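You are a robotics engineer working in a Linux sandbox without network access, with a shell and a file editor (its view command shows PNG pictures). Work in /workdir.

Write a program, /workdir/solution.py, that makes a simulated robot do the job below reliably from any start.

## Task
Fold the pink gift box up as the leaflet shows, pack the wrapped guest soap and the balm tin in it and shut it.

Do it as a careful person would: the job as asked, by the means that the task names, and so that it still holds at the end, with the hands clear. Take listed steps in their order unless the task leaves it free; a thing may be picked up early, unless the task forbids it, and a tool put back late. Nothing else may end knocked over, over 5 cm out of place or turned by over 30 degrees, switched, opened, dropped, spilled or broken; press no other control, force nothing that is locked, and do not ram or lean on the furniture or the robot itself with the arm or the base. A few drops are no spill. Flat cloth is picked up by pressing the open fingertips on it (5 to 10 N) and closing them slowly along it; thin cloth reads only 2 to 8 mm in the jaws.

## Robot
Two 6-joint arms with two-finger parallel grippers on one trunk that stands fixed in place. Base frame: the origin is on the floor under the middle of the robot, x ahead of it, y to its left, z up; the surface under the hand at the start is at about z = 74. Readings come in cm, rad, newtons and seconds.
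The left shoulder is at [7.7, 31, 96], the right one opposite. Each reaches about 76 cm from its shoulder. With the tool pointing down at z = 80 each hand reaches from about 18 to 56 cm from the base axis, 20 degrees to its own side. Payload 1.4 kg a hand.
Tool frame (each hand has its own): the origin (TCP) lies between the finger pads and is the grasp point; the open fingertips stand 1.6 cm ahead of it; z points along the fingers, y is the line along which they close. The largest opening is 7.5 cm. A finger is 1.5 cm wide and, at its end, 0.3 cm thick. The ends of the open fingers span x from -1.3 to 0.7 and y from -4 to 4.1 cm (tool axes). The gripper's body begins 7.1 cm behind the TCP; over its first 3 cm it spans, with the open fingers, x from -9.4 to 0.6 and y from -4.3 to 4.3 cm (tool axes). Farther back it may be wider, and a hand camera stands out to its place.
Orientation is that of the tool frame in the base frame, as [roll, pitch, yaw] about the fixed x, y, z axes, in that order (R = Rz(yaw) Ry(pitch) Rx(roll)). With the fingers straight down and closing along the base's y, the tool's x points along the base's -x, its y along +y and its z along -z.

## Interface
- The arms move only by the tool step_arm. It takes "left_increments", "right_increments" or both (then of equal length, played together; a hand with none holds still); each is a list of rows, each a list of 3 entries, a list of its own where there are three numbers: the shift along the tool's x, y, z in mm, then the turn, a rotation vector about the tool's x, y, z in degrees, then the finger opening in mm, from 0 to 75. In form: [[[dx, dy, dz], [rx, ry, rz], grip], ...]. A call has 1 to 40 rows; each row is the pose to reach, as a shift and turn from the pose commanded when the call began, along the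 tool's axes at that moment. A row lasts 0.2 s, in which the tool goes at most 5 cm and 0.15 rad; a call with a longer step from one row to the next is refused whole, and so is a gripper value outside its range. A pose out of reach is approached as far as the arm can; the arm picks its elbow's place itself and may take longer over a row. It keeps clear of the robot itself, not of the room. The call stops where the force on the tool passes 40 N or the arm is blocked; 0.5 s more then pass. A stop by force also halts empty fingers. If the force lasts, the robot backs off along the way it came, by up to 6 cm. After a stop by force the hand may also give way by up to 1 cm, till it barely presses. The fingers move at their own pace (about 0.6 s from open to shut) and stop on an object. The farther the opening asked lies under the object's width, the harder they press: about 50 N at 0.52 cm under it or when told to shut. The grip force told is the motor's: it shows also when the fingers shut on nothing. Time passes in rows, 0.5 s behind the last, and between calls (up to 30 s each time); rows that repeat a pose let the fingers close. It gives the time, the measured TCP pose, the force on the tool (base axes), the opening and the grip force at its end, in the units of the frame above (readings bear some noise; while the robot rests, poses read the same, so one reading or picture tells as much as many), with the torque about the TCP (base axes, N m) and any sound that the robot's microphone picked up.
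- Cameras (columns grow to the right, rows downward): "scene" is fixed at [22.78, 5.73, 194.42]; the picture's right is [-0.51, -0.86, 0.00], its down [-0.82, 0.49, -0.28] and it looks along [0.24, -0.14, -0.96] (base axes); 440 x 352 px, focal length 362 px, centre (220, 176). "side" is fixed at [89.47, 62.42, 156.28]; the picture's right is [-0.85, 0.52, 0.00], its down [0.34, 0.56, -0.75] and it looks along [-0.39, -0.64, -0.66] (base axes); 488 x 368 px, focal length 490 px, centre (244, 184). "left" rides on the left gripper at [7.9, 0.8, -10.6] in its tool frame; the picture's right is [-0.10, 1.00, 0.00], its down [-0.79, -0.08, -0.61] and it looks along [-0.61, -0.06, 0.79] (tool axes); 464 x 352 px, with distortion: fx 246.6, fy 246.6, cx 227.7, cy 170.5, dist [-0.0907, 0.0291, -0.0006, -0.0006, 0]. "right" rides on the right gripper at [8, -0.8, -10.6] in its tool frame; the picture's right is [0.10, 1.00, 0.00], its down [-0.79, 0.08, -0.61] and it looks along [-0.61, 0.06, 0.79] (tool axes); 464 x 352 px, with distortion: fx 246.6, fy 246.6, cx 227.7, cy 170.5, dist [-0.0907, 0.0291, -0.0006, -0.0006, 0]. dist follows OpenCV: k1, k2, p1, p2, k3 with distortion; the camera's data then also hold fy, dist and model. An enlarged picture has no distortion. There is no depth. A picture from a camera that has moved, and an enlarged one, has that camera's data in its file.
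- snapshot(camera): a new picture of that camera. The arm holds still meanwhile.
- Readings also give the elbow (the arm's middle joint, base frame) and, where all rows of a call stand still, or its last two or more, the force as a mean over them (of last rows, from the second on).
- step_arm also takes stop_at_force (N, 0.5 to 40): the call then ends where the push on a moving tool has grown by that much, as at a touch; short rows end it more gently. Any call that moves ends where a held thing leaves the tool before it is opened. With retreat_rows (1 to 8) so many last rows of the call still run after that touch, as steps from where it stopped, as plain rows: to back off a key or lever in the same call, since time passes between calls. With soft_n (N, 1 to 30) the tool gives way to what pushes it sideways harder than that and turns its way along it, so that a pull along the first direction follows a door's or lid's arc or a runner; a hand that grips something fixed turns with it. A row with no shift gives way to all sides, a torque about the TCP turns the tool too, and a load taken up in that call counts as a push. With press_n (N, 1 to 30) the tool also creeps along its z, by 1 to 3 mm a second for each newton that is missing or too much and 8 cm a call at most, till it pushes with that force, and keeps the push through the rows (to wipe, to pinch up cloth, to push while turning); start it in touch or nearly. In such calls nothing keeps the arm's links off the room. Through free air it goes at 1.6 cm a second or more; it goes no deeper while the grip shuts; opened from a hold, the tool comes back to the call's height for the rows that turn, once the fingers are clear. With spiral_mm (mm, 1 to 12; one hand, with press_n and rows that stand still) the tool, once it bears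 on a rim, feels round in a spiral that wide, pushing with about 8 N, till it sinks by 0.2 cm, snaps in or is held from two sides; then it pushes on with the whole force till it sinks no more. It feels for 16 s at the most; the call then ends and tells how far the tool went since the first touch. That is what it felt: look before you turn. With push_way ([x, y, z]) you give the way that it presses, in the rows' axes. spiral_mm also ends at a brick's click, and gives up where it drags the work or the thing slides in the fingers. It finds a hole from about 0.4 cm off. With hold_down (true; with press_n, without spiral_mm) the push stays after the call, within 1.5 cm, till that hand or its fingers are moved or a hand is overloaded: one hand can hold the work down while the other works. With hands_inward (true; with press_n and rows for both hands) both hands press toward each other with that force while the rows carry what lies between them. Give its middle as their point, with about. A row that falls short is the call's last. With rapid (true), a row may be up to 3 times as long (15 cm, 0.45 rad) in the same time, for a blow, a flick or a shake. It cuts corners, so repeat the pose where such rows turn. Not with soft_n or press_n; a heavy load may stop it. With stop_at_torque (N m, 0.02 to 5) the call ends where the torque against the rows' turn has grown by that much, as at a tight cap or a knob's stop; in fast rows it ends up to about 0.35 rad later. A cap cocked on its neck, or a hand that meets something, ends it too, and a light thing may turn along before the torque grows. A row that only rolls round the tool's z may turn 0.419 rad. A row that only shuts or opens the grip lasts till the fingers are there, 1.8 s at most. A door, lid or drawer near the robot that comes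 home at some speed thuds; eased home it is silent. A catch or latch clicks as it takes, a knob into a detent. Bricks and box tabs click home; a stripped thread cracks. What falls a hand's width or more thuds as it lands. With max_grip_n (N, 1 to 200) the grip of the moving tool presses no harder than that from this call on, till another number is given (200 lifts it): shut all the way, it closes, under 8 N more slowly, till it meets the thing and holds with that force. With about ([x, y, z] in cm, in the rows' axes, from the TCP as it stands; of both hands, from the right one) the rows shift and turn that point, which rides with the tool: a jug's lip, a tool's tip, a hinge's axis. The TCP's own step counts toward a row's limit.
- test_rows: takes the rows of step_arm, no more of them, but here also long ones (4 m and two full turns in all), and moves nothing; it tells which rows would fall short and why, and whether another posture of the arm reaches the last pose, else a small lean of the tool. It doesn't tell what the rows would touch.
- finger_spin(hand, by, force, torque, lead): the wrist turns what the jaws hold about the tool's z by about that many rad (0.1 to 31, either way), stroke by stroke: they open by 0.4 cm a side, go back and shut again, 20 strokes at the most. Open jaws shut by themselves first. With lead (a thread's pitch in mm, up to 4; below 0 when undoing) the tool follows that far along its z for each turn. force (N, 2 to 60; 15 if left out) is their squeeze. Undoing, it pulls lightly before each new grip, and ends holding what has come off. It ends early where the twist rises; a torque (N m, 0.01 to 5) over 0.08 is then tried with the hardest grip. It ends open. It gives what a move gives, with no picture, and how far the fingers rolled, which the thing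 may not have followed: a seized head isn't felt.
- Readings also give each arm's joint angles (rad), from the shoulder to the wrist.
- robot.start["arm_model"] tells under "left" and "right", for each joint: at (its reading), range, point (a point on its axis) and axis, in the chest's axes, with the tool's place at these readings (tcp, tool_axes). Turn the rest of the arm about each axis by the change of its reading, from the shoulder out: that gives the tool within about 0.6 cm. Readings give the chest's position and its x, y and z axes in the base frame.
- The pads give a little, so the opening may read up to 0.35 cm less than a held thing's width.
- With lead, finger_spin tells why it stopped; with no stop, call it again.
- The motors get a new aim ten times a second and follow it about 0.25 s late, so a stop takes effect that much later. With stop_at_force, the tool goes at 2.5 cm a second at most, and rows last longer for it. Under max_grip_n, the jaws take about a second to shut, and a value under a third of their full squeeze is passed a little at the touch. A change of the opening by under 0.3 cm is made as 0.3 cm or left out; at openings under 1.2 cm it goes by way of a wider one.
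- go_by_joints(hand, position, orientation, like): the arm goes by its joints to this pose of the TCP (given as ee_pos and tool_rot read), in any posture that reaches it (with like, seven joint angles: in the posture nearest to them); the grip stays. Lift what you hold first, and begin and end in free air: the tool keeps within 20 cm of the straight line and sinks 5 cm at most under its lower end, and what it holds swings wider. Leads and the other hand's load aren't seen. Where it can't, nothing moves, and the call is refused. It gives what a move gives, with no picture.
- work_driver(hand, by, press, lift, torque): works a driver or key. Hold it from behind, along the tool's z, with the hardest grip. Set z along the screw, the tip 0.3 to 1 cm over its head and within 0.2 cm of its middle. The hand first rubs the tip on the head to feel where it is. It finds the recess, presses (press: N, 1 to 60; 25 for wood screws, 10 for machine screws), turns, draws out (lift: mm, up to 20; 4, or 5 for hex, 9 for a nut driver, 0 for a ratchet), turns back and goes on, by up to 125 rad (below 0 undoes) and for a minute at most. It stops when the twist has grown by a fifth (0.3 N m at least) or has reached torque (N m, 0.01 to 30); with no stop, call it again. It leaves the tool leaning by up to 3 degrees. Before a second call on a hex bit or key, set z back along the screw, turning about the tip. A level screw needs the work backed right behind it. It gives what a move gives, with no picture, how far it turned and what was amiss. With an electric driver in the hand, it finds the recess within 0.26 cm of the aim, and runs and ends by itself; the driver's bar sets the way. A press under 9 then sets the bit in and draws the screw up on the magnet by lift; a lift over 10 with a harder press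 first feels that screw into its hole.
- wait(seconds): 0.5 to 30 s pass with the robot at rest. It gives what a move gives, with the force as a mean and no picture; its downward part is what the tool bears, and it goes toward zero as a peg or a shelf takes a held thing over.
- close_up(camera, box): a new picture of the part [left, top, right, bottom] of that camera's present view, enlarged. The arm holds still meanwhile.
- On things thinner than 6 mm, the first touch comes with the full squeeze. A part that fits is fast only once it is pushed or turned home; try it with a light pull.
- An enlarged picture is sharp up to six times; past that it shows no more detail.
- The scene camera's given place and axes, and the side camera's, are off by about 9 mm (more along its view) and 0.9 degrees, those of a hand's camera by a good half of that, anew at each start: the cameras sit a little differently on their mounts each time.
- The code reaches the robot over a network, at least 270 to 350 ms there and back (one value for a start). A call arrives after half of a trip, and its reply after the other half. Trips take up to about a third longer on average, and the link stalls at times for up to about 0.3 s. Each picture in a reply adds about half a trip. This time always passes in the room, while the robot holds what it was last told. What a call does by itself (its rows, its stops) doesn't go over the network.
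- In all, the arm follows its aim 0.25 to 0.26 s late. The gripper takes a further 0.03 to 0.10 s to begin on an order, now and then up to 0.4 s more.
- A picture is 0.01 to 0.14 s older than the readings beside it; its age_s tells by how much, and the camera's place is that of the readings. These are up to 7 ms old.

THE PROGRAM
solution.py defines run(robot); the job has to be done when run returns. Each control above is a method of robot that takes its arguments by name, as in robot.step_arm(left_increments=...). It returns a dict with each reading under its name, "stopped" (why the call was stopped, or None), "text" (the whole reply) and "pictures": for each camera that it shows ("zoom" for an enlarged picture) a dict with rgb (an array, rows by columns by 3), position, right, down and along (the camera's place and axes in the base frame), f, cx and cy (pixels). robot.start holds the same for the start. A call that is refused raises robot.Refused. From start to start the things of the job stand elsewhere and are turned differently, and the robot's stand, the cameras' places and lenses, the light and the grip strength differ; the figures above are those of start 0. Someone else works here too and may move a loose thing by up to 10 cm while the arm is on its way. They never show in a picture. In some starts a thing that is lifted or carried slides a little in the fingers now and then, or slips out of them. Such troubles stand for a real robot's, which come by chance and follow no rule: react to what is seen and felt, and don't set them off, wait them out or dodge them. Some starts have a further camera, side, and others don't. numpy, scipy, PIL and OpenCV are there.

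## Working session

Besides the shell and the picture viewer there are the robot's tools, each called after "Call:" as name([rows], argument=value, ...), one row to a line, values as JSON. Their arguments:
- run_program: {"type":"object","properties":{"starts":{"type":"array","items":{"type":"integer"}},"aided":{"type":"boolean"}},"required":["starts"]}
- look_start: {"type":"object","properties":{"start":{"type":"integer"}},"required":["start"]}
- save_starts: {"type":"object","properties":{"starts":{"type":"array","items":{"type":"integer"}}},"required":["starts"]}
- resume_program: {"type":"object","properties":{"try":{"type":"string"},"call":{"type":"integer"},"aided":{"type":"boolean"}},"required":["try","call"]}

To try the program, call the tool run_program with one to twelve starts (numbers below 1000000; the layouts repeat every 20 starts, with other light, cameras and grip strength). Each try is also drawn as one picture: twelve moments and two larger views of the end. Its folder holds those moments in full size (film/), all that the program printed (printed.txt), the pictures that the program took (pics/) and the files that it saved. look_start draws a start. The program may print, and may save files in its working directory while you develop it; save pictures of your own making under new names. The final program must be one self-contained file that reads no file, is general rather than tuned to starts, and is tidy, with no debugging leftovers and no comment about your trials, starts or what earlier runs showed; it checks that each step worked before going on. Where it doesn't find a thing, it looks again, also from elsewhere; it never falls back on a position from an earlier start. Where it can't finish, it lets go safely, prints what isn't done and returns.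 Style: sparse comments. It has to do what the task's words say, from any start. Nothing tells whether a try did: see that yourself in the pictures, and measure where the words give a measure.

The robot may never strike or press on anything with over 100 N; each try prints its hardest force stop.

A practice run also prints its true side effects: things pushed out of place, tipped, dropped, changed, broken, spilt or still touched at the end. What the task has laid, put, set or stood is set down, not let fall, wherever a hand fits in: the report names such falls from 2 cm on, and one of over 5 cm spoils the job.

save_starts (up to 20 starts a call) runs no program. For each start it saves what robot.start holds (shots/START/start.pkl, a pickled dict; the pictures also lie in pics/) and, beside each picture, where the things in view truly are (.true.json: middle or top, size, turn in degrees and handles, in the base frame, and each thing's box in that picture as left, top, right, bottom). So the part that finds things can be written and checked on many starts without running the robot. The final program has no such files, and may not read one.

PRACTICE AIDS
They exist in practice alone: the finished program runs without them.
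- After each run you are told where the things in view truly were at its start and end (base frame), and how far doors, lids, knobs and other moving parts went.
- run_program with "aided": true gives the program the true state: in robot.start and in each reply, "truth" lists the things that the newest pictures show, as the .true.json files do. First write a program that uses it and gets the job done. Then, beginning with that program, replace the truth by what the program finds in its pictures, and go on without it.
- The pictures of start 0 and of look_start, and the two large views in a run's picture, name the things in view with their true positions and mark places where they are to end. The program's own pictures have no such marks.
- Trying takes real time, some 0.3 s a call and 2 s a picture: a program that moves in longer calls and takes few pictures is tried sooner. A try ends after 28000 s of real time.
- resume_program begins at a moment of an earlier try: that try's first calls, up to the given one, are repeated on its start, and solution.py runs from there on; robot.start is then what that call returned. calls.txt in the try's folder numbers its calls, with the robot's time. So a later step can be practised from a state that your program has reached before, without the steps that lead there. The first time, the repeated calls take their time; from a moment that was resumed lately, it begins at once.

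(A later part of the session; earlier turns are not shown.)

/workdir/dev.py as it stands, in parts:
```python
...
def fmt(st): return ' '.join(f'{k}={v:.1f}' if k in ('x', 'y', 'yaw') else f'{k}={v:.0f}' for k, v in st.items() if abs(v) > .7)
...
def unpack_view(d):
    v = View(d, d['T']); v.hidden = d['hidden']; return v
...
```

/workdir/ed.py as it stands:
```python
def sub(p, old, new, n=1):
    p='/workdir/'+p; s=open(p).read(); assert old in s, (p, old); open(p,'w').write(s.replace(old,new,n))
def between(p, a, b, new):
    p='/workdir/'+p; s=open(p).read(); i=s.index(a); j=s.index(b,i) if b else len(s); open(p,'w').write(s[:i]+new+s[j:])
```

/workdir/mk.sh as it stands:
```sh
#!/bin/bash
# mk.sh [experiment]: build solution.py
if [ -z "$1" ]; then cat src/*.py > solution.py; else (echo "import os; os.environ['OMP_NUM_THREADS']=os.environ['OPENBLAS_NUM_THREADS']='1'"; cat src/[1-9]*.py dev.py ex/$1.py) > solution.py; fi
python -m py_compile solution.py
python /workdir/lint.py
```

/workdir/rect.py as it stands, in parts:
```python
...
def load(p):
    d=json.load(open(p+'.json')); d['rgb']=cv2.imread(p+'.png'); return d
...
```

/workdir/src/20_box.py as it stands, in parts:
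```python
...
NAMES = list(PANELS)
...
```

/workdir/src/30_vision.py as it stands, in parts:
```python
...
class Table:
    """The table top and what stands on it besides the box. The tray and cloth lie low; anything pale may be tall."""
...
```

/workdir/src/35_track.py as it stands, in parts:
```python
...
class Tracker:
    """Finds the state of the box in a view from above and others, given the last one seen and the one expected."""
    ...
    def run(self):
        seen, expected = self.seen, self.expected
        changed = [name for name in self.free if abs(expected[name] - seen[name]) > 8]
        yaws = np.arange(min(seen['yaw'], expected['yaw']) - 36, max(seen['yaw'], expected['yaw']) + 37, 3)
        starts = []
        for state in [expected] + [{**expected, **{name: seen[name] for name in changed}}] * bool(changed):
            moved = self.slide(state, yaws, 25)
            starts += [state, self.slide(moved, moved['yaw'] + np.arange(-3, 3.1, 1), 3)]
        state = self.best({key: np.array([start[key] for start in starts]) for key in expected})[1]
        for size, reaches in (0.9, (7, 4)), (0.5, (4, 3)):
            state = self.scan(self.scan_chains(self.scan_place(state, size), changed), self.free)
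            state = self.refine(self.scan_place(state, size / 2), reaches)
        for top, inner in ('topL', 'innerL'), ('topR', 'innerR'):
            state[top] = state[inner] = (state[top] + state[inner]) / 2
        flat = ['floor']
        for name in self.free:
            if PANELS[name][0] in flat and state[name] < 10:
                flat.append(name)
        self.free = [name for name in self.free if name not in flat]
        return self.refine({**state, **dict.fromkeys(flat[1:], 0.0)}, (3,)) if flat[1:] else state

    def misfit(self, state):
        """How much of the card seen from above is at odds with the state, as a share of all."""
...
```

```bash
cd /workdir && cat src/80_steps.py src/90_run.py && cat dev.py
```

```text
# ---------------------------------------------------------------- the job

STATIONS = {'back': (39, -15, -100), 'front': (41, -13, -62), 'sides': (38, -21, 0), 'gifts': (36, -6, 0), 'lid': (40, -14, 0)}
SIDE_PARTS = ('outer', 'top', 'inner', 'front ear', 'back ear')


def side_of(name):
    return 1 if name[-1] == 'L' else -1


def far_spots(k):
    return floor_spots((-2, 0), (-2 * k, -5 * k))


class Job(Bench):
    def __init__(self, rig, blank, table):
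        super().__init__(rig, blank, table)
        self.done, self.tries = set(), Counter()
        self.gifts = {gift.name: gift for gift in (Gift('tin', (5, 5, 1.8), (0.3, -3.7), range(0, 360, 20)),
                                                   Gift('soap', (7, 4.5, 2), (0.3, 3.2), (0, 180)))}

    def loose(self):
        locked = [side for side in 'LR' if 'top' + side in self.done]
        fast = ['front', 'back'] * bool(locked) + [part + side for part in SIDE_PARTS for side in locked]
        return [name for name in NAMES[1:] if name not in fast]

    def next_step(self):
        """The first step that the box still needs, as a method and what it works on."""
        s = self.state
        if max(s[name] for name in NAMES if 'ear' in name) < 40:
            for wall in 'back', 'front':
                if s[wall] > 72:
                    self.done.add(wall)
                if s[wall] < 25:
                    return self.raise_wall, wall
                if s[wall] < 55 or wall not in self.done:
                    return self.crease_wall, wall
        for side in 'LR':
            for ear in 'front ear' + side, 'back ear' + side:
                if s[ear] < 68 and s['outer' + side] < 25:
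                    return self.fold_ear, ear
        for side in 'LR':
            if s['outer' + side] < 25:
                return self.raise_side, 'outer' + side
            if s['top' + side] + s['inner' + side] < 150:
                return self.roll_side, 'inner' + side
            if 'top' + side not in self.done:
                return (self.lock_side, 'top' + side) if 'inner' + side in self.done else (self.pinch_side, 'inner' + side)
        for name in self.gifts:
            if name not in self.done:
                return self.pack, name
        if s['lid'] < 30:
            for wing in 'wingL', 'wingR':
                if s[wing] < 78:
                    return self.fold_wing, wing
            return self.lower_lid, 'lid'
        if s['tuck'] < 38:
            return self.crease_tuck, 'tuck'
        if s['lid'] < 68:
            return self.tuck_in, 'tuck'
        if s['lid'] < 88:
            return self.press_lid, 'lid'

    def run(self):
        while self.next_step():
            step, name = self.next_step()
            self.tries[step.__name__, name] += 1
            if self.tries[step.__name__, name] > 4:
                raise Trouble('%s (%s) did not work' % (step.__name__.replace('_', ' '), name))
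            try:
                step(name)
            except Trouble as trouble:
                print('Trying again, as', trouble)
                self.back_off()
            self.observe()

    def remaining(self):
        parts = {'folding': {'topL', 'topR'} <= self.done, **{'packing the ' + name: name in self.done for name in self.gifts}, 'shutting the lid': False}
        return ', '.join(part for part, done in parts.items() if not done)

    def withdraw(self):
        """Takes both hands clear of the box."""
        for _ in range(2):
            try:
                return self.rest(*self.rig.arms)
            except Trouble:
                self.back_off()

    def ready(self, task, station):
        """Moves the box where a task has room; returns the task."""
        self.bring(lambda state: [task(state)], STATIONS[station])
        return task(self.state)

    def wall_tasks(self, state, name):
        """The tasks that raise the back or the front wall and crease it."""
        state = {**state, 'back': min(state['back'], 80)}
        k = 1 if state['yaw'] < 0 else -1
        worker, v, near, clear = {
            'back': (self.right, 0, floor_spots((0, -2, -3.5), (0,)), floor_spots((-3.2, -3.9), (-4, -1, 2))),
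            'front': (self.hand(k), 2.5 * k, floor_spots((-2, 0, 2), (-2 * k, -3.5 * k)), floor_spots((1, 2.5), (-2 * k, -4 * k)))}[name]
        over, flat = wall_ways({**state, name: state[name] if state[name] > 25 else 45}, name, 1.2 * v)
        return [Task(worker, raise_ways(state, name, v), near), Task(worker, over + flat, clear, len(over), 13)][int(state[name] > 25):]

    def raise_wall(self, name):
        self.bring(lambda state: self.wall_tasks(state, name), STATIONS[name])
        self.work(self.wall_tasks(self.state, name)[0], **{name: 45})

    def raise_side(self, name):
        k = side_of(name)
        self.work(self.ready(lambda s: Task(self.hand(k), raise_ways(s, name), far_spots(k)), 'sides'), **{name: 45})

    def crease_wall(self, name):
        """Presses a raised wall nearly flat, so that it stays upright."""
        task = self.ready(lambda state: self.wall_tasks(state, name)[-1], name)
        steps = self.begin(task)
        self.expect(**{name: 141})
        self.follow(task.worker, steps[:task.held - 1], feel=True)
        self.let_go()
        self.rest(self.rig.other(task.worker))
        self.follow(task.worker, steps[task.held - 1:task.held])
        if name == 'back' and self.state['lid'] > -3:
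            self.lean_lid(self.rig.other(task.worker))
        self.expect(**{name: 88})
        self.follow(task.worker, steps[task.held:])

    def lean_lid(self, arm):
        self.expect(back=150)
        steps, _ = choose(arm, lean_ways(self.state, 0), self.in_the_way(arm))
        self.go(arm, steps[0])
        self.expect(lid=-6)
        self.follow(arm, steps[1:])
        self.rest(arm)

    def fold_ear(self, name):
        k = side_of(name)
        self.work(self.ready(lambda s: Task(self.hand(k), ear_ways(s, name), far_spots(k)), 'sides'), True, **{name: 82})

    def roll_side(self, name):
        """Rolls a raised side over its ears and eases its tabs into the slots; the first side needs the walls stood up."""
        k, first = side_of(name), not self.done & {'topL', 'topR'}

        def task(state):
            before = upright_ways({**state, 'front': 90}, k) if first else []
            return Task(self.hand(k), before + roll_ways({**state, 'front': 90, 'back': 90}, k), -k * np.array([2, 4, 6]), force=14)

        task = self.ready(task, 'sides')
        worker, steps = task.worker, self.begin(task)
        if first:
            count = len(upright_ways(self.state, k)) - 1
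            self.follow(worker, steps[:count], 0.6)
            self.expect(front=90, back=90)
            self.go(worker, steps[count])
            steps = steps[count + 1:]
        self.expect(**{part + name[-1]: 90 for part in SIDE_PARTS})
        self.follow(worker, steps, 0.6)
        self.squeeze(worker, steps[-1].pose, name)
        self.let_go()

    def squeeze(self, arm, T, name):
        """Pinches a rolled wall shut and eases off, so that its tabs drop into the slots."""
        self.rig.heard, shut = '', 0
        for _ in range(5):
            self.rig.play({arm: [Step(T, 0)] * 6}, max_grip_n=200)
            shut += arm.width < 1.05
            self.rig.play({arm: [Step(T, 0, -3 * UP)] * 5}, max_grip_n=10)
            self.rig.play({arm: [Step(T, 0, -5 * UP)] * 5}, max_grip_n=4)
            if shut > 1 or 'click' in self.rig.heard:
                break
        self.rig.play({arm: [Step(T, 2.8)] * 3}, max_grip_n=200)
        self.must({arm: [Step(shift(z=7) @ T)]})
        self.done |= {name, 'tabs' + name[-1]} if 'click' in self.rig.heard else {name}

    def pinch_side(self, name):
        worker = self.hand(side_of(name))
        (pinch,), _ = choose(worker, [astride(self.state, side_of(name))], self.in_the_way(worker))
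        self.go(worker, Step(shift(z=7) @ pinch.pose, 2.8))
        self.must({worker: [Step(pinch.pose)]}, pace=1.0)
        self.squeeze(worker, pinch.pose, name)

    def lock_side(self, name):
        """Presses a rolled wall down till its tabs click home."""
        k = side_of(name)
        worker = self.hand(k)
        (press,), _ = choose(worker, [strip_way(self.state, k)], self.in_the_way(worker))
        self.go(worker, Step(shift(z=1.5) @ press.pose, 0))
        self.rig.heard = ''
        self.must({worker: [Step(press.pose)]}, pace=0.7)
        for share in 0.2, 0.65, 0.85, 1.0:
            if not self.rig.move({worker: [Step(press.pose, 0, share * press.force)]}):
                break
        if 'click' in self.rig.heard or 'tabs' + name[-1] in self.done:
            self.done.add(name)
            self.expect(front=90, back=90, **{part + name[-1]: 90 for part in SIDE_PARTS})
        self.done.discard('inner' + name[-1])
        self.must({worker: [Step(press.pose), Step(shift(z=3) @ press.pose)]})

    def grip_costs(self, arm, poses, gift, state, rises):
        """For each grip and turn, the strain of the hand at these poses and so far above them."""
        room = [rooms(arm, shift(z=rise) @ poses.reshape(-1, 4, 4), gift.size[1] + 0.8, [state]) for rise in rises]
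        room[0][2] = room[-1][2]
        return strain(np.min(room, 0)).reshape(poses.shape[:2])

    def spot(self, gift, views, centre, reach, cell=0.25):
        """Updates a gift's pose if the views show it near the centre."""
        for some in [views] + [[view] for view in views if len(views) > 1]:
            found = {other: other.find(some, np.r_[centre[:2], TABLE + 0.4], reach, cell) for other in self.gifts.values()}
            score, T = found[gift]
            if score > 0.58 and all(score >= rival or norm((P - T)[:3, 3]) > 3.5 for rival, P in found.values()):
                gift.pose = T
                return True
        return False

    def search(self, gift):
        """Looks for a gift where it last was, then on the tray, on the way to the box and all round the box."""
        box = box_axes(self.state)[:3, 3]
        places = [gift.pose[:3, 3]] if gift.pose is not None else []
        places += self.table.trays + [(tray + box) / 2 for tray in self.table.trays] + [box + (0, v, 0) for v in (20, 0, -15)]
        for centre in places:
            inside = norm(centre - box) < 8
            self.watch(self.left, centre + cuboid((-9, 9), (-9, 9), (0,)), self.state['yaw'] - 30 if inside else 0, 65)
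            if self.spot(gift, [self.rig.look_down(centre, 44), self.rig.look(self.left)], centre, 8 if inside else 18):
                return
            self.rest(self.right)
        raise Trouble('the %s was not found' % gift.name)

    def in_box(self, gift):
        return (abs(apply(inv(box_axes(self.state)), gift.pose[:3, 3])[:2]) < (5, 7.5)).all()

    def pack(self, name):
        """Takes a gift from where it lies and sets it down in the box."""
        gift = self.gifts[name]
        self.search(gift)
        if not self.in_box(gift):
            self.transfer(gift, self.approach(gift))
            self.has_moved()
            self.search(gift)
        if self.in_box(gift):
            self.done.add(name)
            side = apply(inv(box_axes(self.state)), gift.pose[:3, 3])[1]
            for other in self.gifts.values():
                other.berth[1] = -np.sign(side) * np.clip(6.9 - abs(side), 3.2, 4.6)

    def approach(self, gift):
        """Brings the box into reach and a hand over a gift; returns that hand's arm."""
        costs = {arm: GRIP_COST + self.grip_costs(arm, gift.picks(), gift, self.state, (0, 5)).min(1) for arm in self.rig.arms}
        arm = min(costs, key=lambda arm: costs[arm].min() - 0.2 * arm.side)
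        good = costs[arm] < costs[arm].min() + 0.6
        self.bring(lambda s: [Task(arm, [Way(gift.places(s)[good].reshape(-1, 4, 4), [s], gift.size[1] + 0.8)])], STATIONS['gifts'])
        self.rest(self.rig.other(arm))
        for _ in range(4):
            before = gift.pose[:3, 3]
            self.go(arm, Step(shift(z=6) @ self.trip(arm, gift)[0], 7.2))
            if not self.spot(gift, [self.rig.look(arm)], before, 6, 0.15):
                self.search(gift)
            elif norm(gift.pose[:3, 3] - before) < 1.5:
                return arm
        raise Trouble('the %s did not stay in sight' % gift.name)

    def transfer(self, gift, arm):
        def bear(poses, pace):
            self.must({arm: [Step(T) for T in poses]}, pace=pace, hold=2, max_grip_n=30)
            if abs(arm.width - gift.size[1]) > 0.6:
                raise Trouble('the %s was not held' % gift.name)

        self.has_moved()
        pick, path, place = self.trip(arm, gift)
        self.must({arm: [Step(shift(z=3.5) @ pick, 7.2)]}, free=True)
        self.settle(arm, [], Step(shift(z=3.5) @ pick, 7.2))
        self.must({arm: [Step(pick)]}, pace=0.8, hold=2)
        try:
            self.must({arm: [Step(pick, 0)]}, hold=5, max_grip_n=30)
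            bear([pick], 1.0)
            bear(path[:1], 0.9)
            in_box = inv(box_axes(self.state)) @ place
            if self.has_moved():
                path = ferry(pick, box_axes(self.state) @ in_box, self.state)
            bear(path[1:], 2.5)
            self.has_moved()
            place = box_axes(self.state) @ in_box
            bear([shift(z=8.6) @ place, shift(z=-0.4) @ place], 0.9)
            gift.pose = box_axes(self.state) @ shift(*gift.berth, CARD)
            self.must({arm: [Step(shift(z=-0.2) @ place, gift.size[1] + 0.8)]}, hold=4)
        finally:
            self.rig.play({arm: [arm.step]}, max_grip_n=200)
        self.must({arm: [Step(shift(z=9) @ place)]}, pace=1.2)

    def trip(self, arm, gift):
        """The hand's pose to pick a gift, its poses on the way to the box and its pose to set the gift down."""
        picks, places = gift.picks(), gift.places(self.state)
        first, last = self.grip_costs(arm, picks, gift, self.state, (0, 5)), self.grip_costs(arm, places, gift, self.state, (0, 4, 9))
        roll = abs(arm.joints(picks)[0][:, :, None, 5] - arm.joints(places)[0][:, None, :, 5])
        cost, options = GRIP_COST[:, None, None] + first[:, :, None] + last[:, None] + 0.05 * roll ** 2, []
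        for g, i, j in zip(*np.unravel_index(np.argsort(cost, axis=None)[:25], cost.shape)):
            path = ferry(picks[g, i], places[g, j], self.state)
            room = rooms(arm, path, gift.size[1], [self.state], self.in_the_way(arm))
            options.append((cost[g, i, j] + strain(room.min(1)), (picks[g, i], path, places[g, j])))
        return min(options, key=lambda option: option[0])[1]

    def fold_wing(self, name):
        k = side_of(name)
        self.work(self.ready(lambda s: Task(self.hand(k), wing_ways(s, k), k * np.array([-5, -2.5, 0])), 'lid'), True, **{name: 90})

    def closing(self, state):
        """The three tasks that shut the lid."""
        return [Task(self.right, ways, rim_spots(1), force=22) for ways in (
            lower_ways(state, 3), tuck_ways({**state, 'lid': 48}, 4), tuck_in_ways({**state, 'lid': 46, 'tuck': 53}, 3))]

    def lower_lid(self, _):
        self.bring(self.closing, STATIONS['lid'])
        self.work(self.closing(self.state)[0], True, lid=48, wingL=90, wingR=90)

    def crease_tuck(self, _):
        self.work(Task(self.right, tuck_ways(self.state, 4), rim_spots(1), force=22), True, lid=46, tuck=53)

    def tuck_in(self, _):
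        self.work(Task(self.right, tuck_in_ways(self.state, 3), rim_spots(1), force=22), lid=91, tuck=88)

    def press_lid(self, _):
        steps, _ = choose(self.right, lid_ways(self.state), self.in_the_way(self.right))
        self.go(self.right, steps[0])
        self.expect(lid=91, tuck=88)
        self.follow(self.right, steps[1:])


def survey(rig):
    """Calibrates the robot and maps the table; returns the blank's place and the map."""
    first = rig.look_down()
    for _ in range(4):
        rig.rest()
        blank = Calibration(rig).run()
        if blank:
            first.T = rig.scene_pose
            return blank, Table([first, rig.look_down()], blank)
        first = rig.look_down()
    raise Trouble('the flat box was not found')


def run(robot):
    rig, job = Rig(robot), None
    try:
        job = Job(rig, *survey(rig))
        job.run()
        print('The box is folded, packed and shut.')
    except (Trouble, robot.Refused) as trouble:
        print('Not done: %s.' % trouble, 'Still to do: %s.' % (job.remaining() if job else 'everything'))
    if job:
        job.withdraw()
# ---- development harness (not part of the final program)
import pickle, os, sys, time
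np.set_printoptions(precision=2, suppress=True, linewidth=170)
GIFT_NAMES = {'soap': 'wrapped guest soap', 'tin': 'balm tin'}
def say(*a, **k):
    with open('log.txt', 'a') as f: print(*a, **k, file=f)
class Spy:
    def __init__(s, robot):
        s._r = robot; s.start = robot.start; s.Refused = robot.Refused; s.n = 0; s.T = {}; s.log = []; s.clock = 0; s.seen(robot.start)
    def seen(s, r):
        for t in r.get('truth', []) or []: s.T[t['name'].replace('pink gift box', 'box').strip()] = dict(t, n=s.n)
        s.clock = r.get('clock', s.clock)
    def __getattr__(s, name):
        def f(**kw):
            r = getattr(s._r, name)(**kw); s.n += 1; s.seen(r); s.last = r
            if name in ('step_arm', 'wait'):
                for l in r['text'].split('\n'):
                    if l.strip() and not l.startswith(('clock', 'left_', 'right_', 'chest', 'right joints', 'left joints')) and 'so far' not in l: say(f' [{s.n}]>>', l.replace('out of reach, approached as far as the arm can','OOR').replace('; the commanded pose is now the measured one','')[:110], end=' ')
            if 'box' in s.T:
                with open('trace.txt', 'a') as f: f.write(f"{s.n} {s.clock:.0f} {name} " + fmt(s.truth()) + ''.join(' | %s %s %.0f' % (k[-4:], np.array(s.T[k]['centre']), s.T[k]['yaw']) for k in GIFT_NAMES.values() if k in s.T) + ''.join(' | %s w%.2f g%.0f %s' % (a, r.get(a + '_width', 0), r.get(a + '_gripper_force', 0), np.array(r.get(a + '_ee_pos', [0])).round(1)) for a in ('left', 'right')) + '\n')
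            return r
        return f
    def angles(s):
        short = lambda k: k[4:].replace('left ', 'L').replace('right ', 'R').replace(' wall', '').replace('wall ', '').replace('front ear', 'fe').replace('back ear', 'be').replace('lid ', '').replace(' flap', '')
        return ' '.join(f"{short(k)}={t['now']:.0f}" + ('?' if t['n'] < s.n - 1 else '') for k, t in s.T.items() if 'now' in t and abs(t['now']) > .7)
    def truth(s):
        b = s.T['box']; st = dict(x=b['centre'][0], y=b['centre'][1], yaw=wrap(b['yaw'] + 90))
        for k, t in s.T.items():
            if 'now' in t:
                w = k[4:].split(); side = {'left': 'L', 'right': 'R'}.get(w[0], '')
                if side: w = w[1:]
                nm = ' '.join(w[:2]) if 'ear' in w else 'top' if 'top' in w else 'wing' if 'wing' in w else 'tuck' if 'tuck' in w else w[0]
                if nm + side in PANELS: st[nm + side] = t['now']
        F = panel_frames(dict(st, x=0, y=0, yaw=0)); A = [0j]; B = [complex(*b['centre'][:2])]
        for k, i, c in (('lid', 'lid', (17.92, 0)), ('left inner wall', 'innerL', (0, 19.66)), ('right inner wall', 'innerR', (0, -19.66)), ('left outer wall', 'outerL', (0, 12.24)), ('right outer wall', 'outerR', (0, -12.24)), ('front wall', 'front', (-9.05, 0)), ('back wall', 'back', (9.05, 0))):
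            t = s.T.get('box ' + k)
            if t and t['n'] == b['n'] and i in ('outerL', 'outerR', 'front', 'back'): A.append(complex(*apply(F[NAMES.index(i)], (*c, 0))[:2])); B.append(complex(*t['centre'][:2]))
        if len(A) > 2:
            A = np.array(A); B = np.array(B); r = np.sum((B - B.mean()) * np.conj(A - A.mean())); st['yaw'] += np.clip(wrap(np.degrees(np.angle(r)) - st['yaw']), -.5, .5)
        return st
    def box(s):
        st = s.truth(); T = s.T['gauge']['T'] @ box_axes(st)
        return dict(st, x=T[0, 3], y=T[1, 3], yaw=np.degrees(np.arctan2(T[1, 0], T[0, 0])))
    def set_gauge(s, box): s.T['gauge'] = dict(T=box_axes(box) @ inv(box_axes(s.truth())))
def freeze(o):
    d = dict(o.__dict__); d.pop('robot', None); d.pop('rig', None); d.pop('table', None); return d
def ck_key(rig): return ' '.join('%.2f' % v for a in rig.arms for v in np.insert(a.q, 2, 0))
def checkpoint(name, rig, **extra):
    arms = [dict(freeze(a), step=a.step.__dict__) for a in rig.arms]
    d = {k: v for k, v in freeze(rig).items() if k not in ('left', 'right', 'arms')}
    pickle.dump(dict(arms=arms, rig=d, extra=extra, n=rig.robot.n, T=rig.robot.T), open(f'ck_{name}.pkl', 'wb'))
    open(f'ck_{name}.key', 'w').write(ck_key(rig))
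    pass
def restore(path, robot):
    c = pickle.load(open(path, 'rb')); rig = Rig.__new__(Rig); rig.__dict__.update(c['rig']); rig.robot = robot
    arms = []
    for d in c['arms']:
        a = Arm.__new__(Arm); a.__dict__.update(d); a.step = Step(**a.step); a.skews = np.cross(np.eye(3), a.axes[:, None]); arms.append(a)
    rig.left, rig.right = rig.arms = tuple(arms); robot.n = c['n']; robot.T = {**c['T'], **robot.T}
    return rig, c['extra']
def tipin(arm, state): return (inv(box_axes(state)) @ arm.now())[:3, 3]
def fmt(st): return ' '.join(f'{k}={v:.1f}' if k in ('x', 'y', 'yaw') else f'{k}={v:.0f}' for k, v in st.items() if abs(v) > .7)
def tell(steps, room, state=None, every=1):
    B = inv(box_axes(state)) if state else np.eye(4)
    for s, r in list(zip(steps, room))[::every]:
        T = B @ s.pose; z = T[:3, 2]; tilt = np.degrees(np.arccos(-z[2])); az = np.degrees(np.arctan2(z[1], z[0]))
        S = (rz(az) @ ry(-tilt) @ DOWN).T @ T[:3, :3]
        print('  p%5.1f%6.1f%5.1f az%5.0f tilt%3.0f spin%5.0f' % (*T[:3, 3], az, tilt, np.degrees(np.arctan2(S[1, 0], S[0, 0]))), np.minimum(r, 2).round(1))
class FakeRobot:
    Refused = Exception
    def __init__(s, st): s.start = st

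def thaw(cls, d):
    o = cls.__new__(cls); o.__dict__.update(d); return o
def pack_view(v): return dict(rgb=v.rgb, T=v.T, f=v.f, dist=v.dist, cx=v.centre[0] + .5, cy=v.centre[1] + .5, hidden=v.hidden)
def unpack_view(d):
    v = View(d, d['T']); v.hidden = d['hidden']; return v
def short(k): return k.replace('front ear', 'fe').replace('back ear', 'be').replace('outer', 'o').replace('inner', 'i').replace('top', 't').replace('wing', 'w')
def diff(a, b, tol=1.5): return ' '.join(f'{k}={v:.1f}' if k in PLACE else f'{short(k)}={v:.0f}' for k, v in a.items() if abs(v - b.get(k, 0)) > (.3 if k in 'xy' else tol))
def errors(st, truth):
    e = {k: st[k] - truth[k] for k in st}
    for k in 'LR': e['top' + k] += e.pop('inner' + k)
    return ' '.join(f'{short(k)}{v:+.1f}' if k in PLACE else f'{short(k)}{v:+.0f}' for k, v in e.items() if abs(v) > (.35 if k in 'xy' else 1.3 if k == 'yaw' else 5 if k in ('front', 'back', 'lid') else 14))
class Dev(Job):
    use_truth = False; stop = None; tag = ''
    def true_state(s): return {**dict.fromkeys(NAMES[1:], 0.), **s.rig.robot.box()}
    def track(s, views, free):
        rec = dict(tag=s.tag, seen=s.seen, expected=s.state, truth=s.true_state(), views=[pack_view(v) for v in views], free=list(free))
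        st, clear = Job.track(s, views, free); n = s.rig.robot.n; bad = errors(st, rec['truth'])
        if len(views) > 1 and (bad or not clear or s.keep): pickle.dump(rec, open(f'obs_{n:04d}.pkl', 'wb'))
        if len(views) > 1 and (bad or not clear): say(f'\n   err{n}', bad, '' if clear else 'UNCLEAR', end='')
        return st, clear
    keep = False; last = None
    def observe(s):
        r = s.rig.robot; before = s.last or s.seen; Job.observe(s); truth = s.last = s.true_state()
        if s.use_truth: s.state = s.seen = truth
        say('\n  =>', diff(truth, before), f'[n{r.n} t{r.clock:.0f}]'); s.ck()
    def has_moved(s, *a):
        old = s.state; m = Job.has_moved(s, *a)
        if m: say('MOVED', (place_of(s.state) - place_of(old)).round(1), 'err', (place_of(s.state) - place_of(s.true_state())).round(1), end=' ')
        return m
    def true_gifts(s):
        r = s.rig.robot
        return {k: r.T['gauge']['T'] @ pose(rz(r.T[n]['yaw']), np.r_[r.T[n]['centre'][:2], r.T[n]['foot_top_z'][0]]) for k, n in GIFT_NAMES.items() if n in r.T}
    def spot(s, gift, views, centre, reach, cell=.25):
        ok = Job.spot(s, gift, views, centre, reach, cell); T = s.true_gifts().get(gift.name, np.eye(4))
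        say('spot', (gift.pose - T)[:2, 3].round(1) if ok else 'NONE', end=' ')
        if not ok or norm((gift.pose - T)[:2, 3]) > .7: pickle.dump(dict(name=gift.name, truth=s.true_state(), views=[pack_view(v) for v in views], gifts=s.true_gifts(), centre=centre), open(f'gift_{s.rig.robot.n:04d}.pkl', 'wb'))
        return ok
    def next_step(s):
        n = Job.next_step(s); s.tag = n and n[0].__name__ + ' ' + n[1]
        if s.stop and s.tag and s.tag.startswith(s.stop): raise Trouble('stop')
        if n and getattr(s, 'said', None) != (s.tag, s.rig.robot.n): s.said = (s.tag, s.rig.robot.n); say('#', s.tag, end=' ')
        return n
    def drag(s, place): say('drag', np.round(place), end=' '); Job.drag(s, place)
    def carry(s, place): say('carry', np.round(place), end=' '); Job.carry(s, place)
    def begin(s, task):
        room = s.plan(task)[2]; say('room', room[:-1].min(0).round(1), room[-1].round(1), end=' '); return Job.begin(s, task)
    def follow(s, worker, steps, pace=.8, feel=False):
        s.following = (worker, s.true_state()); s.lag = 0; s.wide = 0
        try: Job.follow(s, worker, steps, pace, feel)
        finally: s.following = None; say('lag%.1f' % s.lag + ('w%.1f' % s.wide) * bool(s.wide > .6), end=' ')
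    following = None
    def must(s, paths, **o):
        try: Job.must(s, paths, **o)
        finally:
            if s.following:
                t = s.true_state(); name = s.tag.split(' ', 1)[1]; keys = {'inner': ['outer' + name[-1], 'top' + name[-1], name], 'lid': ['lid', 'tuck'], 'tuck': ['lid', 'tuck']}.get(name.rstrip('LR'), [name])
                w = s.following[0]; s.lag = max(s.lag, norm((w.step.pose - w.now())[:3, 3])); s.wide = max(s.wide, w.width - w.step.grip)
                if name == 'back' and w is s.left: keys = ['back', 'lid']
                say('/'.join('%.0f' % t[k] for k in keys), end=' ')
    def back_off(s): say('\n  !! back off', end=' '); Job.back_off(s)
    def ck(s):
        d = {k: v for k, v in s.__dict__.items() if k in ('state', 'seen', 'done', 'tries')}
        checkpoint(f'{s.rig.robot.n:04d}', s.rig, job=d, gifts={k: g.pose for k, g in s.gifts.items()})
def resume(robot, path, cls=None):
    robot = Spy(robot); rig, ex = restore(glob.glob('/workdir/runs/' + path)[-1], robot)
    rig.stopped = ''; d = pickle.load(open(sorted(glob.glob('/workdir/runs/*_' + path.split('/')[0].split('_')[-1] + '/table.pkl'))[-1], 'rb')); table = Table([unpack_view(v) for v in d['views']], d['blank']); job = (cls or Dev)(rig, ex['job']['state'], table); job.__dict__.update(ex['job'])
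    for k, T in ex['gifts'].items(): job.gifts[k].pose = T
    return job
def fresh(robot, cls=None):
    robot = Spy(robot); rig = Rig(robot); T0 = globals()['Table']
    def Tab(views, blank): pickle.dump(dict(views=[pack_view(v) for v in views], blank=blank), open('table.pkl', 'wb')); return T0(views, blank)
    globals()['Table'] = Tab; blank, table = survey(rig); globals()['Table'] = T0
    robot.set_gauge(blank); say('cal', fmt(blank), 'gauge', twist(robot.T['gauge']['T']), 'n', robot.n)
    job = (cls or Dev)(rig, blank, table); job.ck(); return job
def finish(job):
    try: job.run(); print('DONE', end=' '); job.withdraw()
    except Trouble as t: print('FAILED', t, end=' ')
    print(job.tag, f't={job.rig.robot.clock:.0f} n={job.rig.robot.n} cpu={time.process_time():.0f}', {k: v for k, v in job.tries.items() if v > 1})
import glob
def auto_resume(robot, run='*', cls=None):
    q = np.array([*robot.start['left_joint angles'], *robot.start['right_joint angles']])
    fs = sorted(glob.glob(f'/workdir/runs/{run}/ck_*.key'))[::-1]; f = min(fs, key=lambda f: round(abs(np.array(open(f).read().split(), float) - q).max(), 2))
    say('resumed', f); return resume(robot, f[len('/workdir/runs/'):-3] + 'pkl', cls)
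```

```bash
cd /workdir && export OMP_NUM_THREADS=1 OPENBLAS_NUM_THREADS=1 && python - <<'EOF'
from ed import *
sub('src/35_track.py', """            state[top] = state[inner] = (state[top] + state[inner]) / 2
""", """            if top in self.free:
                state[top] = state[inner] = (state[top] + state[inner]) / 2
""")
EOF
cat env.py; cat > t51.py <<'EOF'
from env import *
import pickle
for st in (17, 4):
    d = pickle.load(open(f'runs/083_start{st}/table.pkl','rb'))
    views = [unpack_view(v) for v in d['views']]
    print(d['blank'], Tracker([views[1]], d['blank'], d['blank'], []).run())
    tab = Table(views, d['blank'])
    full = {**dict.fromkeys(NAMES[1:], 0.0), **d['blank']}
    tr = Tracker([unpack_view(d['views'][1])], full, full, NAMES[1:], tab); s = tr.run(); print(fmt(s), tr.misfit(s))
    tr = Tracker([unpack_view(d['views'][1])], full, full, [], tab); s = tr.run(); print(fmt(s), tr.misfit(s))
EOF
python t51.py && ./mk.sh full
```

```text
import glob,pickle,json,time,re,os,sys
for f in sorted(glob.glob('/workdir/src/[1-9]*.py')): exec(open(f).read())
exec(open('/workdir/dbg.py').read()); exec(open('/workdir/dev.py').read())
S0=pickle.load(open('/workdir/shots/0/start.pkl','rb'))
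{'x': np.float64(25.669027146660305), 'y': np.float64(-22.459578643318245), 'yaw': np.float64(36.23230146502015)} {'x': np.float64(25.497526055367665), 'y': np.float64(-22.448796016578978), 'yaw': np.float64(36.50537473305807)}
wingL=14 x=25.6 y=-22.5 yaw=36.6 0.009311853990129435
x=25.5 y=-22.4 yaw=36.5 0.009405848388899237
{'x': np.float64(32.81464658071497), 'y': np.float64(-16.953726378687538), 'yaw': np.float64(-2.1422329174527843)} {'x': np.float64(32.77336059423546), 'y': np.float64(-16.98317042740584), 'yaw': np.float64(-2.1540454942172276)}
x=32.8 y=-17.0 yaw=-2.2 0.010249051962693451
x=32.8 y=-17.0 yaw=-2.2 0.010249051962693451
```

Call:
run_program(starts=[5,12,17,4], aided=true)

```text
start 5: the program ran to its end; ended at 1853 s after 834 calls; force stops 0; side effects: none; picture: runs/086_start5/film.png
truly, at the start (base frame, cm): pink gift box middle [32.2, -15.2, 74.1], turned -122.0 degrees; wrapped guest soap middle [35.4, 25.9, 75.4], turned -94.0 degrees; pink gift box inside top [32.5, -15.4, 74.3], turned -122.0 degrees; balm tin middle [34.7, 16.5, 75.3], turned -94.0 degrees; pink gift box back wall middle [39.8, -20.1, 74.1], turned to -0.0 degrees (shut 90.0, open 0.0); pink gift box right back ear middle [33.8, -29.3, 74.1], turned to 0.0 degrees (shut 90.0, open 0.0); pink gift box right outer wall middle [25.6, -25.5, 74.1], turned to -0.0 degrees (shut 90.0, open 0.0); pink gift box front wall middle [24.5, -10.4, 74.1], turned to 0.0 degrees (shut 90.0, open 0.0); pink gift box left back ear middle [45.6, -10.7, 74.1], turned to 0.0 degrees (shut 90.0, open 0.0); pink gift box left outer wall middle [38.7, -4.9, 74.1], turned to -0.0 degrees (shut 90.0, open 0.0); pink gift box lid middle [47.3, -24.8, 74.1], turned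 to -0.0 degrees (shut 90.0, open 0.0); pink gift box right wall top middle [23.6, -28.7, 74.1], turned to 0.0 degrees (shut 90.0, open 0.0); pink gift box right front ear middle [18.7, -19.7, 74.1], turned to -0.0 degrees (shut 90.0, open 0.0); pink gift box right lid wing middle [41.8, -33.5, 74.1], turned to 0.0 degrees (shut 90.0, open 0.0); pink gift box left wall top middle [40.7, -1.7, 74.1], turned to 0.0 degrees (shut 90.0, open 0.0); pink gift box left front ear middle [30.5, -1.1, 74.1], turned to -0.0 degrees (shut 90.0, open 0.0)
truly, at the end (base frame, cm): pink gift box middle [36.7, -16.0, 74.1], turned -91.0 degrees; wrapped guest soap middle [36.7, -12.6, 75.3], turned -92.0 degrees; pink gift box inside top [37.1, -16.0, 74.3], turned -91.0 degrees; balm tin middle [37.0, -19.8, 75.2], turned -75.0 degrees; pink gift box left lid wing middle [41.3, -8.5, 86.8], turned to 90.5 degrees (shut 90.0, open 0.0); pink gift box left wall top middle [36.9, -7.5, 81.0], turned to 88.1 degrees (shut 90.0, open 0.0); pink gift box right lid wing middle [41.1, -24.7, 86.8], turned to 69.8 degrees (shut 90.0, open 0.0); pink gift box tuck flap middle [45.3, -16.2, 94.7], turned to -0.6 degrees (shut 90.0, open 0.0); pink gift box left front ear middle [33.7, -7.5, 77.4], turned to 89.5 degrees (shut 90.0, open 0.0); pink gift box left outer wall middle [36.9, -7.2, 77.6], turned to 89.6 degrees (shut 90.0, open 0.0); pink gift box left inner wall middle [36.9, -7.9, 77.6], turned to 91.3 degrees (shut 90.0, open 0.0); pink gift box lid middle [43.6, -16.2, 86.3], turned to -10.2 degrees (shut 90.0, open 0.0); pink gift box left back ear middle [40.1, -7.6, 77.5], turned to 89.5 degrees (shut 90.0, open 0.0); pink gift box right wall top middle [36.5, -24.6, 80.9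], turned to 90.7 degrees (shut 90.0, open 0.0); pink gift box front wall middle [31.0, -15.9, 77.5], turned to 89.3 degrees (shut 90.0, open 0.0); pink gift box right front ear middle [33.4, -24.5, 77.4], turned to 89.5 degrees (shut 90.0, open 0.0)
truly, parts that move: pink gift box back wall turns from 90 (shut) to 0 (open) degrees: -0 at the start, -0 to 154.5 on the way, 88.8 at the end; pink gift box right back ear turns from 90 (shut) to 0 (open) degrees: 0 at the start, -54.1 to 172 on the way, 89.5 at the end; pink gift box right outer wall turns from 90 (shut) to 0 (open) degrees: -0 at the start, -0 to 90.4 on the way, 89.6 at the end; pink gift box front wall turns from 90 (shut) to 0 (open) degrees: 0 at the start, 0 to 145.8 on the way, 89.3 at the end; pink gift box left back ear turns from 90 (shut) to 0 (open) degrees: 0 at the start, -54.1 to 172 on the way, 89.5 at the end; pink gift box left outer wall turns from 90 (shut) to 0 (open) degrees: -0 at the start, -0 to 91.1 on the way, 89.6 at the end; pink gift box lid turns from 90 (shut) to 0 (open) degrees: -0 at the start, -25.4 to 15.9 on the way, -10.2 at the end; pink gift box right wall top turns from 90 (shut) to 0 (open) degrees: 0 at the start, 0 to 98.7 on the way, 90.7 at the end
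FAILED the box was not seen clearly fold_wing wingR t=1851 n=834 cpu=260 {('lock_side', 'topL'): 2, ('fold_wing', 'wingL'): 2}

start 12: the program ran to its end; ended at 553 s after 209 calls; force stops 0; side effects: none; picture: runs/086_start12/film.png
truly, at the start (base frame, cm): pink gift box middle [24.0, -5.3, 74.1], turned -121.0 degrees; wrapped guest soap middle [25.5, 30.8, 75.4], turned 6.0 degrees; pink gift box inside top [24.4, -5.5, 74.3], turned -121.0 degrees; balm tin middle [34.9, 31.8, 75.3], turned 6.0 degrees; pink gift box left outer wall middle [30.3, 5.2, 74.1], turned to -0.0 degrees (shut 90.0, open 0.0); pink gift box back wall middle [31.8, -10.0, 74.1], turned to -0.0 degrees (shut 90.0, open 0.0); pink gift box left back ear middle [37.3, -0.5, 74.1], turned to 0.0 degrees (shut 90.0, open 0.0); pink gift box front wall middle [16.3, -0.6, 74.1], turned to 0.0 degrees (shut 90.0, open 0.0); pink gift box left wall top middle [32.3, 8.4, 74.1], turned to 0.0 degrees (shut 90.0, open 0.0); pink gift box left front ear middle [22.1, 8.7, 74.1], turned to -0.0 degrees (shut 90.0, open 0.0); pink gift box left inner wall middle [34.2, 11.6, 74.1], turned to 0.0 degrees (shut 90.0, open 0.0); pink gift box right outer wall middle [17.7, -15.8, 74.1], turned to -0.0 degrees (shut 90.0, open 0.0); bamboo tray middle [29.7, 31.3, 74.6], turned 6.0 degrees; pink gift box right back ear middle [26.0, -19.3, 74.1], turned to 0.0 degrees (shut 90.0, open 0.0); pink gift box lid middle [39.4, -14.5, 74.1], turned to -0.0 degrees (shut 90.0, open 0.0); pink gift box left lid wing middle [44.6, -5.8, 74.1], turned to 0.0 degrees (shut 90.0, open 0.0)
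truly, at the end (base frame, cm): pink gift box middle [33.5, -7.2, 74.1], turned -179.0 degrees; wrapped guest soap middle [25.5, 30.8, 75.4], turned 6.0 degrees; pink gift box inside top [33.5, -7.6, 74.3], turned -179.0 degrees; balm tin middle [34.9, 31.8, 75.3], turned 6.0 degrees; pink gift box tuck flap middle [33.6, -14.8, 94.8], turned to -1.4 degrees (shut 90.0, open 0.0); pink gift box right lid wing middle [23.4, -13.8, 86.4], turned to 0.0 degrees (shut 90.0, open 0.0); pink gift box lid middle [33.6, -13.6, 86.4], turned to -7.4 degrees (shut 90.0, open 0.0); pink gift box right back ear middle [22.9, -14.1, 77.4], turned to -25.0 degrees (shut 90.0, open 0.0); pink gift box left lid wing middle [43.8, -13.4, 86.4], turned to 0.2 degrees (shut 90.0, open 0.0); pink gift box back wall middle [33.6, -12.9, 77.6], turned to 89.8 degrees (shut 90.0, open 0.0); pink gift box right outer wall middle [21.3, -7.5, 74.1], turned to -0.0 degrees (shut 90.0, open 0.0); pink gift box right wall top middle [17.5, -7.5, 74.1], turned to 0.0 degrees (shut 90.0, open 0.0); pink gift box right inner wall middle [13.8, -7.6, 74.2], turned to 0.0 degrees (shut 90.0, open 0.0); pink gift box left back ear middle [44.4, -13.8, 77.4], turned to -25.0 degrees (shut 90.0, open 0.0); pink gift box right front ear middle [22.3, 1.5, 74.2], turned to 0.1 degrees (shut 90.0, open 0.0); pink gift box front wall middle [33.3, 1.8, 74.2], turned to 0.2 degrees (shut 90.0, open 0.0)
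truly, parts that move: pink gift box left outer wall turns from 90 (shut) to 0 (open) degrees: -0 at the start, -0 to 0.1 on the way, -0 at the end; pink gift box back wall turns from 90 (shut) to 0 (open) degrees: -0 at the start, -0 to 154.2 on the way, 89.8 at the end; pink gift box left back ear turns from 90 (shut) to 0 (open) degrees: 0 at the start, -53 to 0.1 on the way, -25 at the end; pink gift box front wall turns from 90 (shut) to 0 (open) degrees: 0 at the start, 0 to 0.2 on the way, 0.2 at the end; pink gift box left wall top turns from 90 (shut) to 0 (open) degrees: 0 at the start, 0 to 0.1 on the way, 0 at the end; pink gift box left front ear turns from 90 (shut) to 0 (open) degrees: -0 at the start, -0 to 0.1 on the way, 0.1 at the end; pink gift box left inner wall turns from 90 (shut) to 0 (open) degrees: 0 at the start, 0 to 0 on the way, 0 at the end; pink gift box right outer wall turns from 90 (shut) to 0 (open) degrees: -0 at the start, -0 to -0 on the way, -0 at the end
Trying again, as no free way was found for the right arm
Trying again, as no free way was found for the right arm
Trying again, as no free way was found for the right arm
Trying again, as no free way was found for the right arm
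FAILED raise wall (front) did not work raise_wall front t=551 n=209 cpu=261 {('raise_wall', 'front'): 5}

start 17: the program ran to its end; ended at 2074 s after 920 calls; force stops 0; side effects: none; picture: runs/086_start17/film.png
truly, at the start (base frame, cm): pink gift box middle [27.7, -22.4, 74.1], turned -54.0 degrees; wrapped guest soap middle [33.1, 11.9, 75.4], turned 133.0 degrees; pink gift box inside top [28.0, -22.1, 74.3], turned -54.0 degrees; balm tin middle [26.7, 18.8, 75.3], turned 133.0 degrees; bamboo tray middle [30.2, 15.0, 74.6], turned 133.0 degrees; pink gift box left lid wing middle [36.2, -3.6, 74.1], turned to 0.0 degrees (shut 90.0, open 0.0); pink gift box left back ear middle [28.5, -8.2, 74.1], turned to 0.0 degrees (shut 90.0, open 0.0); pink gift box right outer wall middle [34.9, -32.3, 74.1], turned to -0.0 degrees (shut 90.0, open 0.0); pink gift box front wall middle [20.4, -27.7, 74.1], turned to 0.0 degrees (shut 90.0, open 0.0); pink gift box right front ear middle [27.0, -36.5, 74.1], turned to -0.0 degrees (shut 90.0, open 0.0); pink gift box back wall middle [35.0, -17.1, 74.1], turned to -0.0 degrees (shut 90.0, open 0.0); pink gift box right wall top middle [37.1, -35.3, 74.1], turned to 0.0 degrees (shut 90.0, open 0.0); pink gift box right back ear middle [41.4, -26.0, 74.1], turned to 0.0 degrees (shut 90.0, open 0.0); pink gift box left inner wall middle [16.2, -6.5, 74.1], turned to 0.0 degrees (shut 90.0, open 0.0); pink gift box left wall top middle [18.3, -9.5, 74.1], turned to 0.0 degrees (shut 90.0, open 0.0); pink gift box right inner wall middle [39.3, -38.3, 74.1], turned to 0.0 degrees (shut 90.0, open 0.0)
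truly, at the end (base frame, cm): pink gift box middle [42.3, -15.3, 74.1], turned -91.0 degrees; wrapped guest soap middle [42.6, -11.9, 75.3], turned 89.0 degrees; pink gift box inside top [42.7, -15.3, 74.3], turned -91.0 degrees; balm tin middle [43.1, -19.2, 75.2], turned 171.0 degrees; pink gift box right wall top middle [42.2, -23.8, 81.0], turned to 90.4 degrees (shut 90.0, open 0.0); pink gift box right front ear middle [39.0, -23.8, 77.4], turned to 89.5 degrees (shut 90.0, open 0.0); pink gift box right outer wall middle [42.2, -24.2, 77.6], turned to 89.6 degrees (shut 90.0, open 0.0); pink gift box right inner wall middle [42.2, -23.4, 77.6], turned to 89.0 degrees (shut 90.0, open 0.0); pink gift box right lid wing middle [42.3, -23.0, 78.2], turned to 89.2 degrees (shut 90.0, open 0.0); pink gift box right back ear middle [45.2, -23.9, 77.4], turned to 89.5 degrees (shut 90.0, open 0.0); pink gift box lid middle [42.4, -15.3, 80.7], turned to 91.5 degrees (shut 90.0, open 0.0); pink gift box front wall middle [36.6, -15.2, 77.5], turned to 89.3 degrees (shut 90.0, open 0.0); pink gift box tuck flap middle [36.9, -15.2, 77.4], turned to 88.1 degrees (shut 90.0, open 0.0); bamboo tray middle [30.2, 15.0, 74.6], turned 133.0 degrees; pink gift box back wall middle [47.9, -15.4, 77.6], turned to 90.9 degrees (shut 90.0, open 0.0); gift box leaflet middle [70.8, -33.4, 87.3], turned -100.0 degrees
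truly, parts that move: pink gift box left lid wing turns from 90 (shut) to 0 (open) degrees: 0 at the start, 0 to 172 on the way, 89.5 at the end; pink gift box left back ear turns from 90 (shut) to 0 (open) degrees: 0 at the start, -35.7 to 172 on the way, 89.5 at the end; pink gift box right outer wall turns from 90 (shut) to 0 (open) degrees: -0 at the start, -0 to 90.4 on the way, 89.6 at the end; pink gift box front wall turns from 90 (shut) to 0 (open) degrees: 0 at the start, 0 to 145.1 on the way, 89.3 at the end; pink gift box right front ear turns from 90 (shut) to 0 (open) degrees: -0 at the start, -19.5 to 172 on the way, 89.5 at the end; pink gift box back wall turns from 90 (shut) to 0 (open) degrees: -0 at the start, -0 to 150 on the way, 90.9 at the end; pink gift box right wall top turns from 90 (shut) to 0 (open) degrees: 0 at the start, 0 to 99.6 on the way, 90.4 at the end; pink gift box right back ear turns from 90 (shut) to 0 (open) degrees: 0 at the start, -35.7 to 172 on the way, 89.5 at the end
Trying again, as a move was cut short
DONE None t=2074 n=920 cpu=337 {('crease_wall', 'front'): 2, ('fold_wing', 'wingL'): 2}

start 4: the program ran to its end; ended at 2137 s after 1013 calls; force stops 0; side effects: none; picture: runs/086_start4/film.png
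truly, at the start (base frame, cm): pink gift box middle [32.2, -17.3, 74.1], turned -93.0 degrees; wrapped guest soap middle [43.8, 26.1, 75.4], turned -95.0 degrees; pink gift box inside top [32.6, -17.4, 74.3], turned -93.0 degrees; balm tin middle [43.0, 16.8, 75.3], turned -95.0 degrees; pink gift box back wall middle [41.2, -17.8, 74.1], turned to -0.0 degrees (shut 90.0, open 0.0); pink gift box left inner wall middle [33.1, 2.3, 74.1], turned to 0.0 degrees (shut 90.0, open 0.0); pink gift box left wall top middle [32.9, -1.4, 74.1], turned to 0.0 degrees (shut 90.0, open 0.0); pink gift box left back ear middle [41.6, -6.8, 74.1], turned to 0.0 degrees (shut 90.0, open 0.0); pink gift box left outer wall middle [32.7, -5.1, 74.1], turned to -0.0 degrees (shut 90.0, open 0.0); pink gift box front wall middle [23.1, -16.9, 74.1], turned to -0.0 degrees (shut 90.0, open 0.0); pink gift box right back ear middle [40.5, -28.8, 74.1], turned to 0.0 degrees (shut 90.0, open 0.0); pink gift box right outer wall middle [31.6, -29.6, 74.1], turned to -0.0 degrees (shut 90.0, open 0.0); pink gift box lid middle [50.1, -18.2, 74.1], turned to -0.0 degrees (shut 90.0, open 0.0); pink gift box left front ear middle [23.8, -5.9, 74.1], turned to -0.0 degrees (shut 90.0, open 0.0); pink gift box left lid wing middle [50.6, -8.0, 74.1], turned to 0.0 degrees (shut 90.0, open 0.0); bamboo tray middle [43.4, 22.0, 74.6], turned -95.0 degrees
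truly, at the end (base frame, cm): pink gift box middle [36.8, -16.5, 74.1], turned -89.0 degrees; wrapped guest soap middle [37.4, -12.3, 75.3], turned -89.0 degrees; balm tin middle [37.9, -20.4, 75.2], turned -133.0 degrees; pink gift box right wall top middle [37.0, -25.0, 80.9], turned to 91.2 degrees (shut 90.0, open 0.0); pink gift box right lid wing middle [36.6, -24.2, 79.7], turned to 88.9 degrees (shut 90.0, open 0.0); pink gift box lid middle [37.0, -16.5, 82.2], turned to 76.5 degrees (shut 90.0, open 0.0); pink gift box tuck flap middle [31.6, -16.6, 80.3], turned to 100.4 degrees (shut 90.0, open 0.0); pink gift box right front ear middle [33.8, -25.1, 77.4], turned to 89.5 degrees (shut 90.0, open 0.0); pink gift box right inner wall middle [37.0, -24.6, 77.6], turned to 88.2 degrees (shut 90.0, open 0.0); pink gift box right outer wall middle [37.0, -25.3, 77.6], turned to 89.6 degrees (shut 90.0, open 0.0); pink gift box left wall top middle [36.6, -7.9, 81.0], turned to 89.4 degrees (shut 90.0, open 0.0); pink gift box left lid wing middle [36.3, -8.7, 79.7], turned to 88.9 degrees (shut 90.0, open 0.0); pink gift box front wall middle [31.1, -16.6, 77.5], turned to 89.3 degrees (shut 90.0, open 0.0); pink gift box right back ear middle [40.1, -24.9, 77.4], turned to 89.5 degrees (shut 90.0, open 0.0); pink gift box left front ear middle [33.4, -8.0, 77.4], turned to 89.5 degrees (shut 90.0, open 0.0); pink gift box left outer wall middle [36.6, -7.6, 77.6], turned to 89.6 degrees (shut 90.0, open 0.0)
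truly, parts that move: pink gift box back wall turns from 90 (shut) to 0 (open) degrees: -0 at the start, -0 to 156.2 on the way, 90.8 at the end; pink gift box left inner wall turns from 90 (shut) to 0 (open) degrees: 0 at the start, 0 to 111.5 on the way, 90 at the end; pink gift box left wall top turns from 90 (shut) to 0 (open) degrees: 0 at the start, 0 to 98 on the way, 89.4 at the end; pink gift box left back ear turns from 90 (shut) to 0 (open) degrees: 0 at the start, -59.1 to 171.9 on the way, 89.5 at the end; pink gift box left outer wall turns from 90 (shut) to 0 (open) degrees: -0 at the start, -0 to 91.1 on the way, 89.6 at the end; pink gift box front wall turns from 90 (shut) to 0 (open) degrees: -0 at the start, -0 to 144.3 on the way, 89.3 at the end; pink gift box right back ear turns from 90 (shut) to 0 (open) degrees: 0 at the start, -59.1 to 172 on the way, 89.5 at the end; pink gift box right outer wall turns from 90 (shut) to 0 (open) degrees: -0 at the start, -0 to 90.4 on the way, 89.6 at the end
Trying again, as a move was cut short
Trying again, as a move was cut short
Trying again, as a move was cut short
FAILED press lid (lid) did not work press_lid lid t=2136 n=1013 cpu=260 {('pack', 'soap'): 4, ('press_lid', 'lid'): 5}
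```

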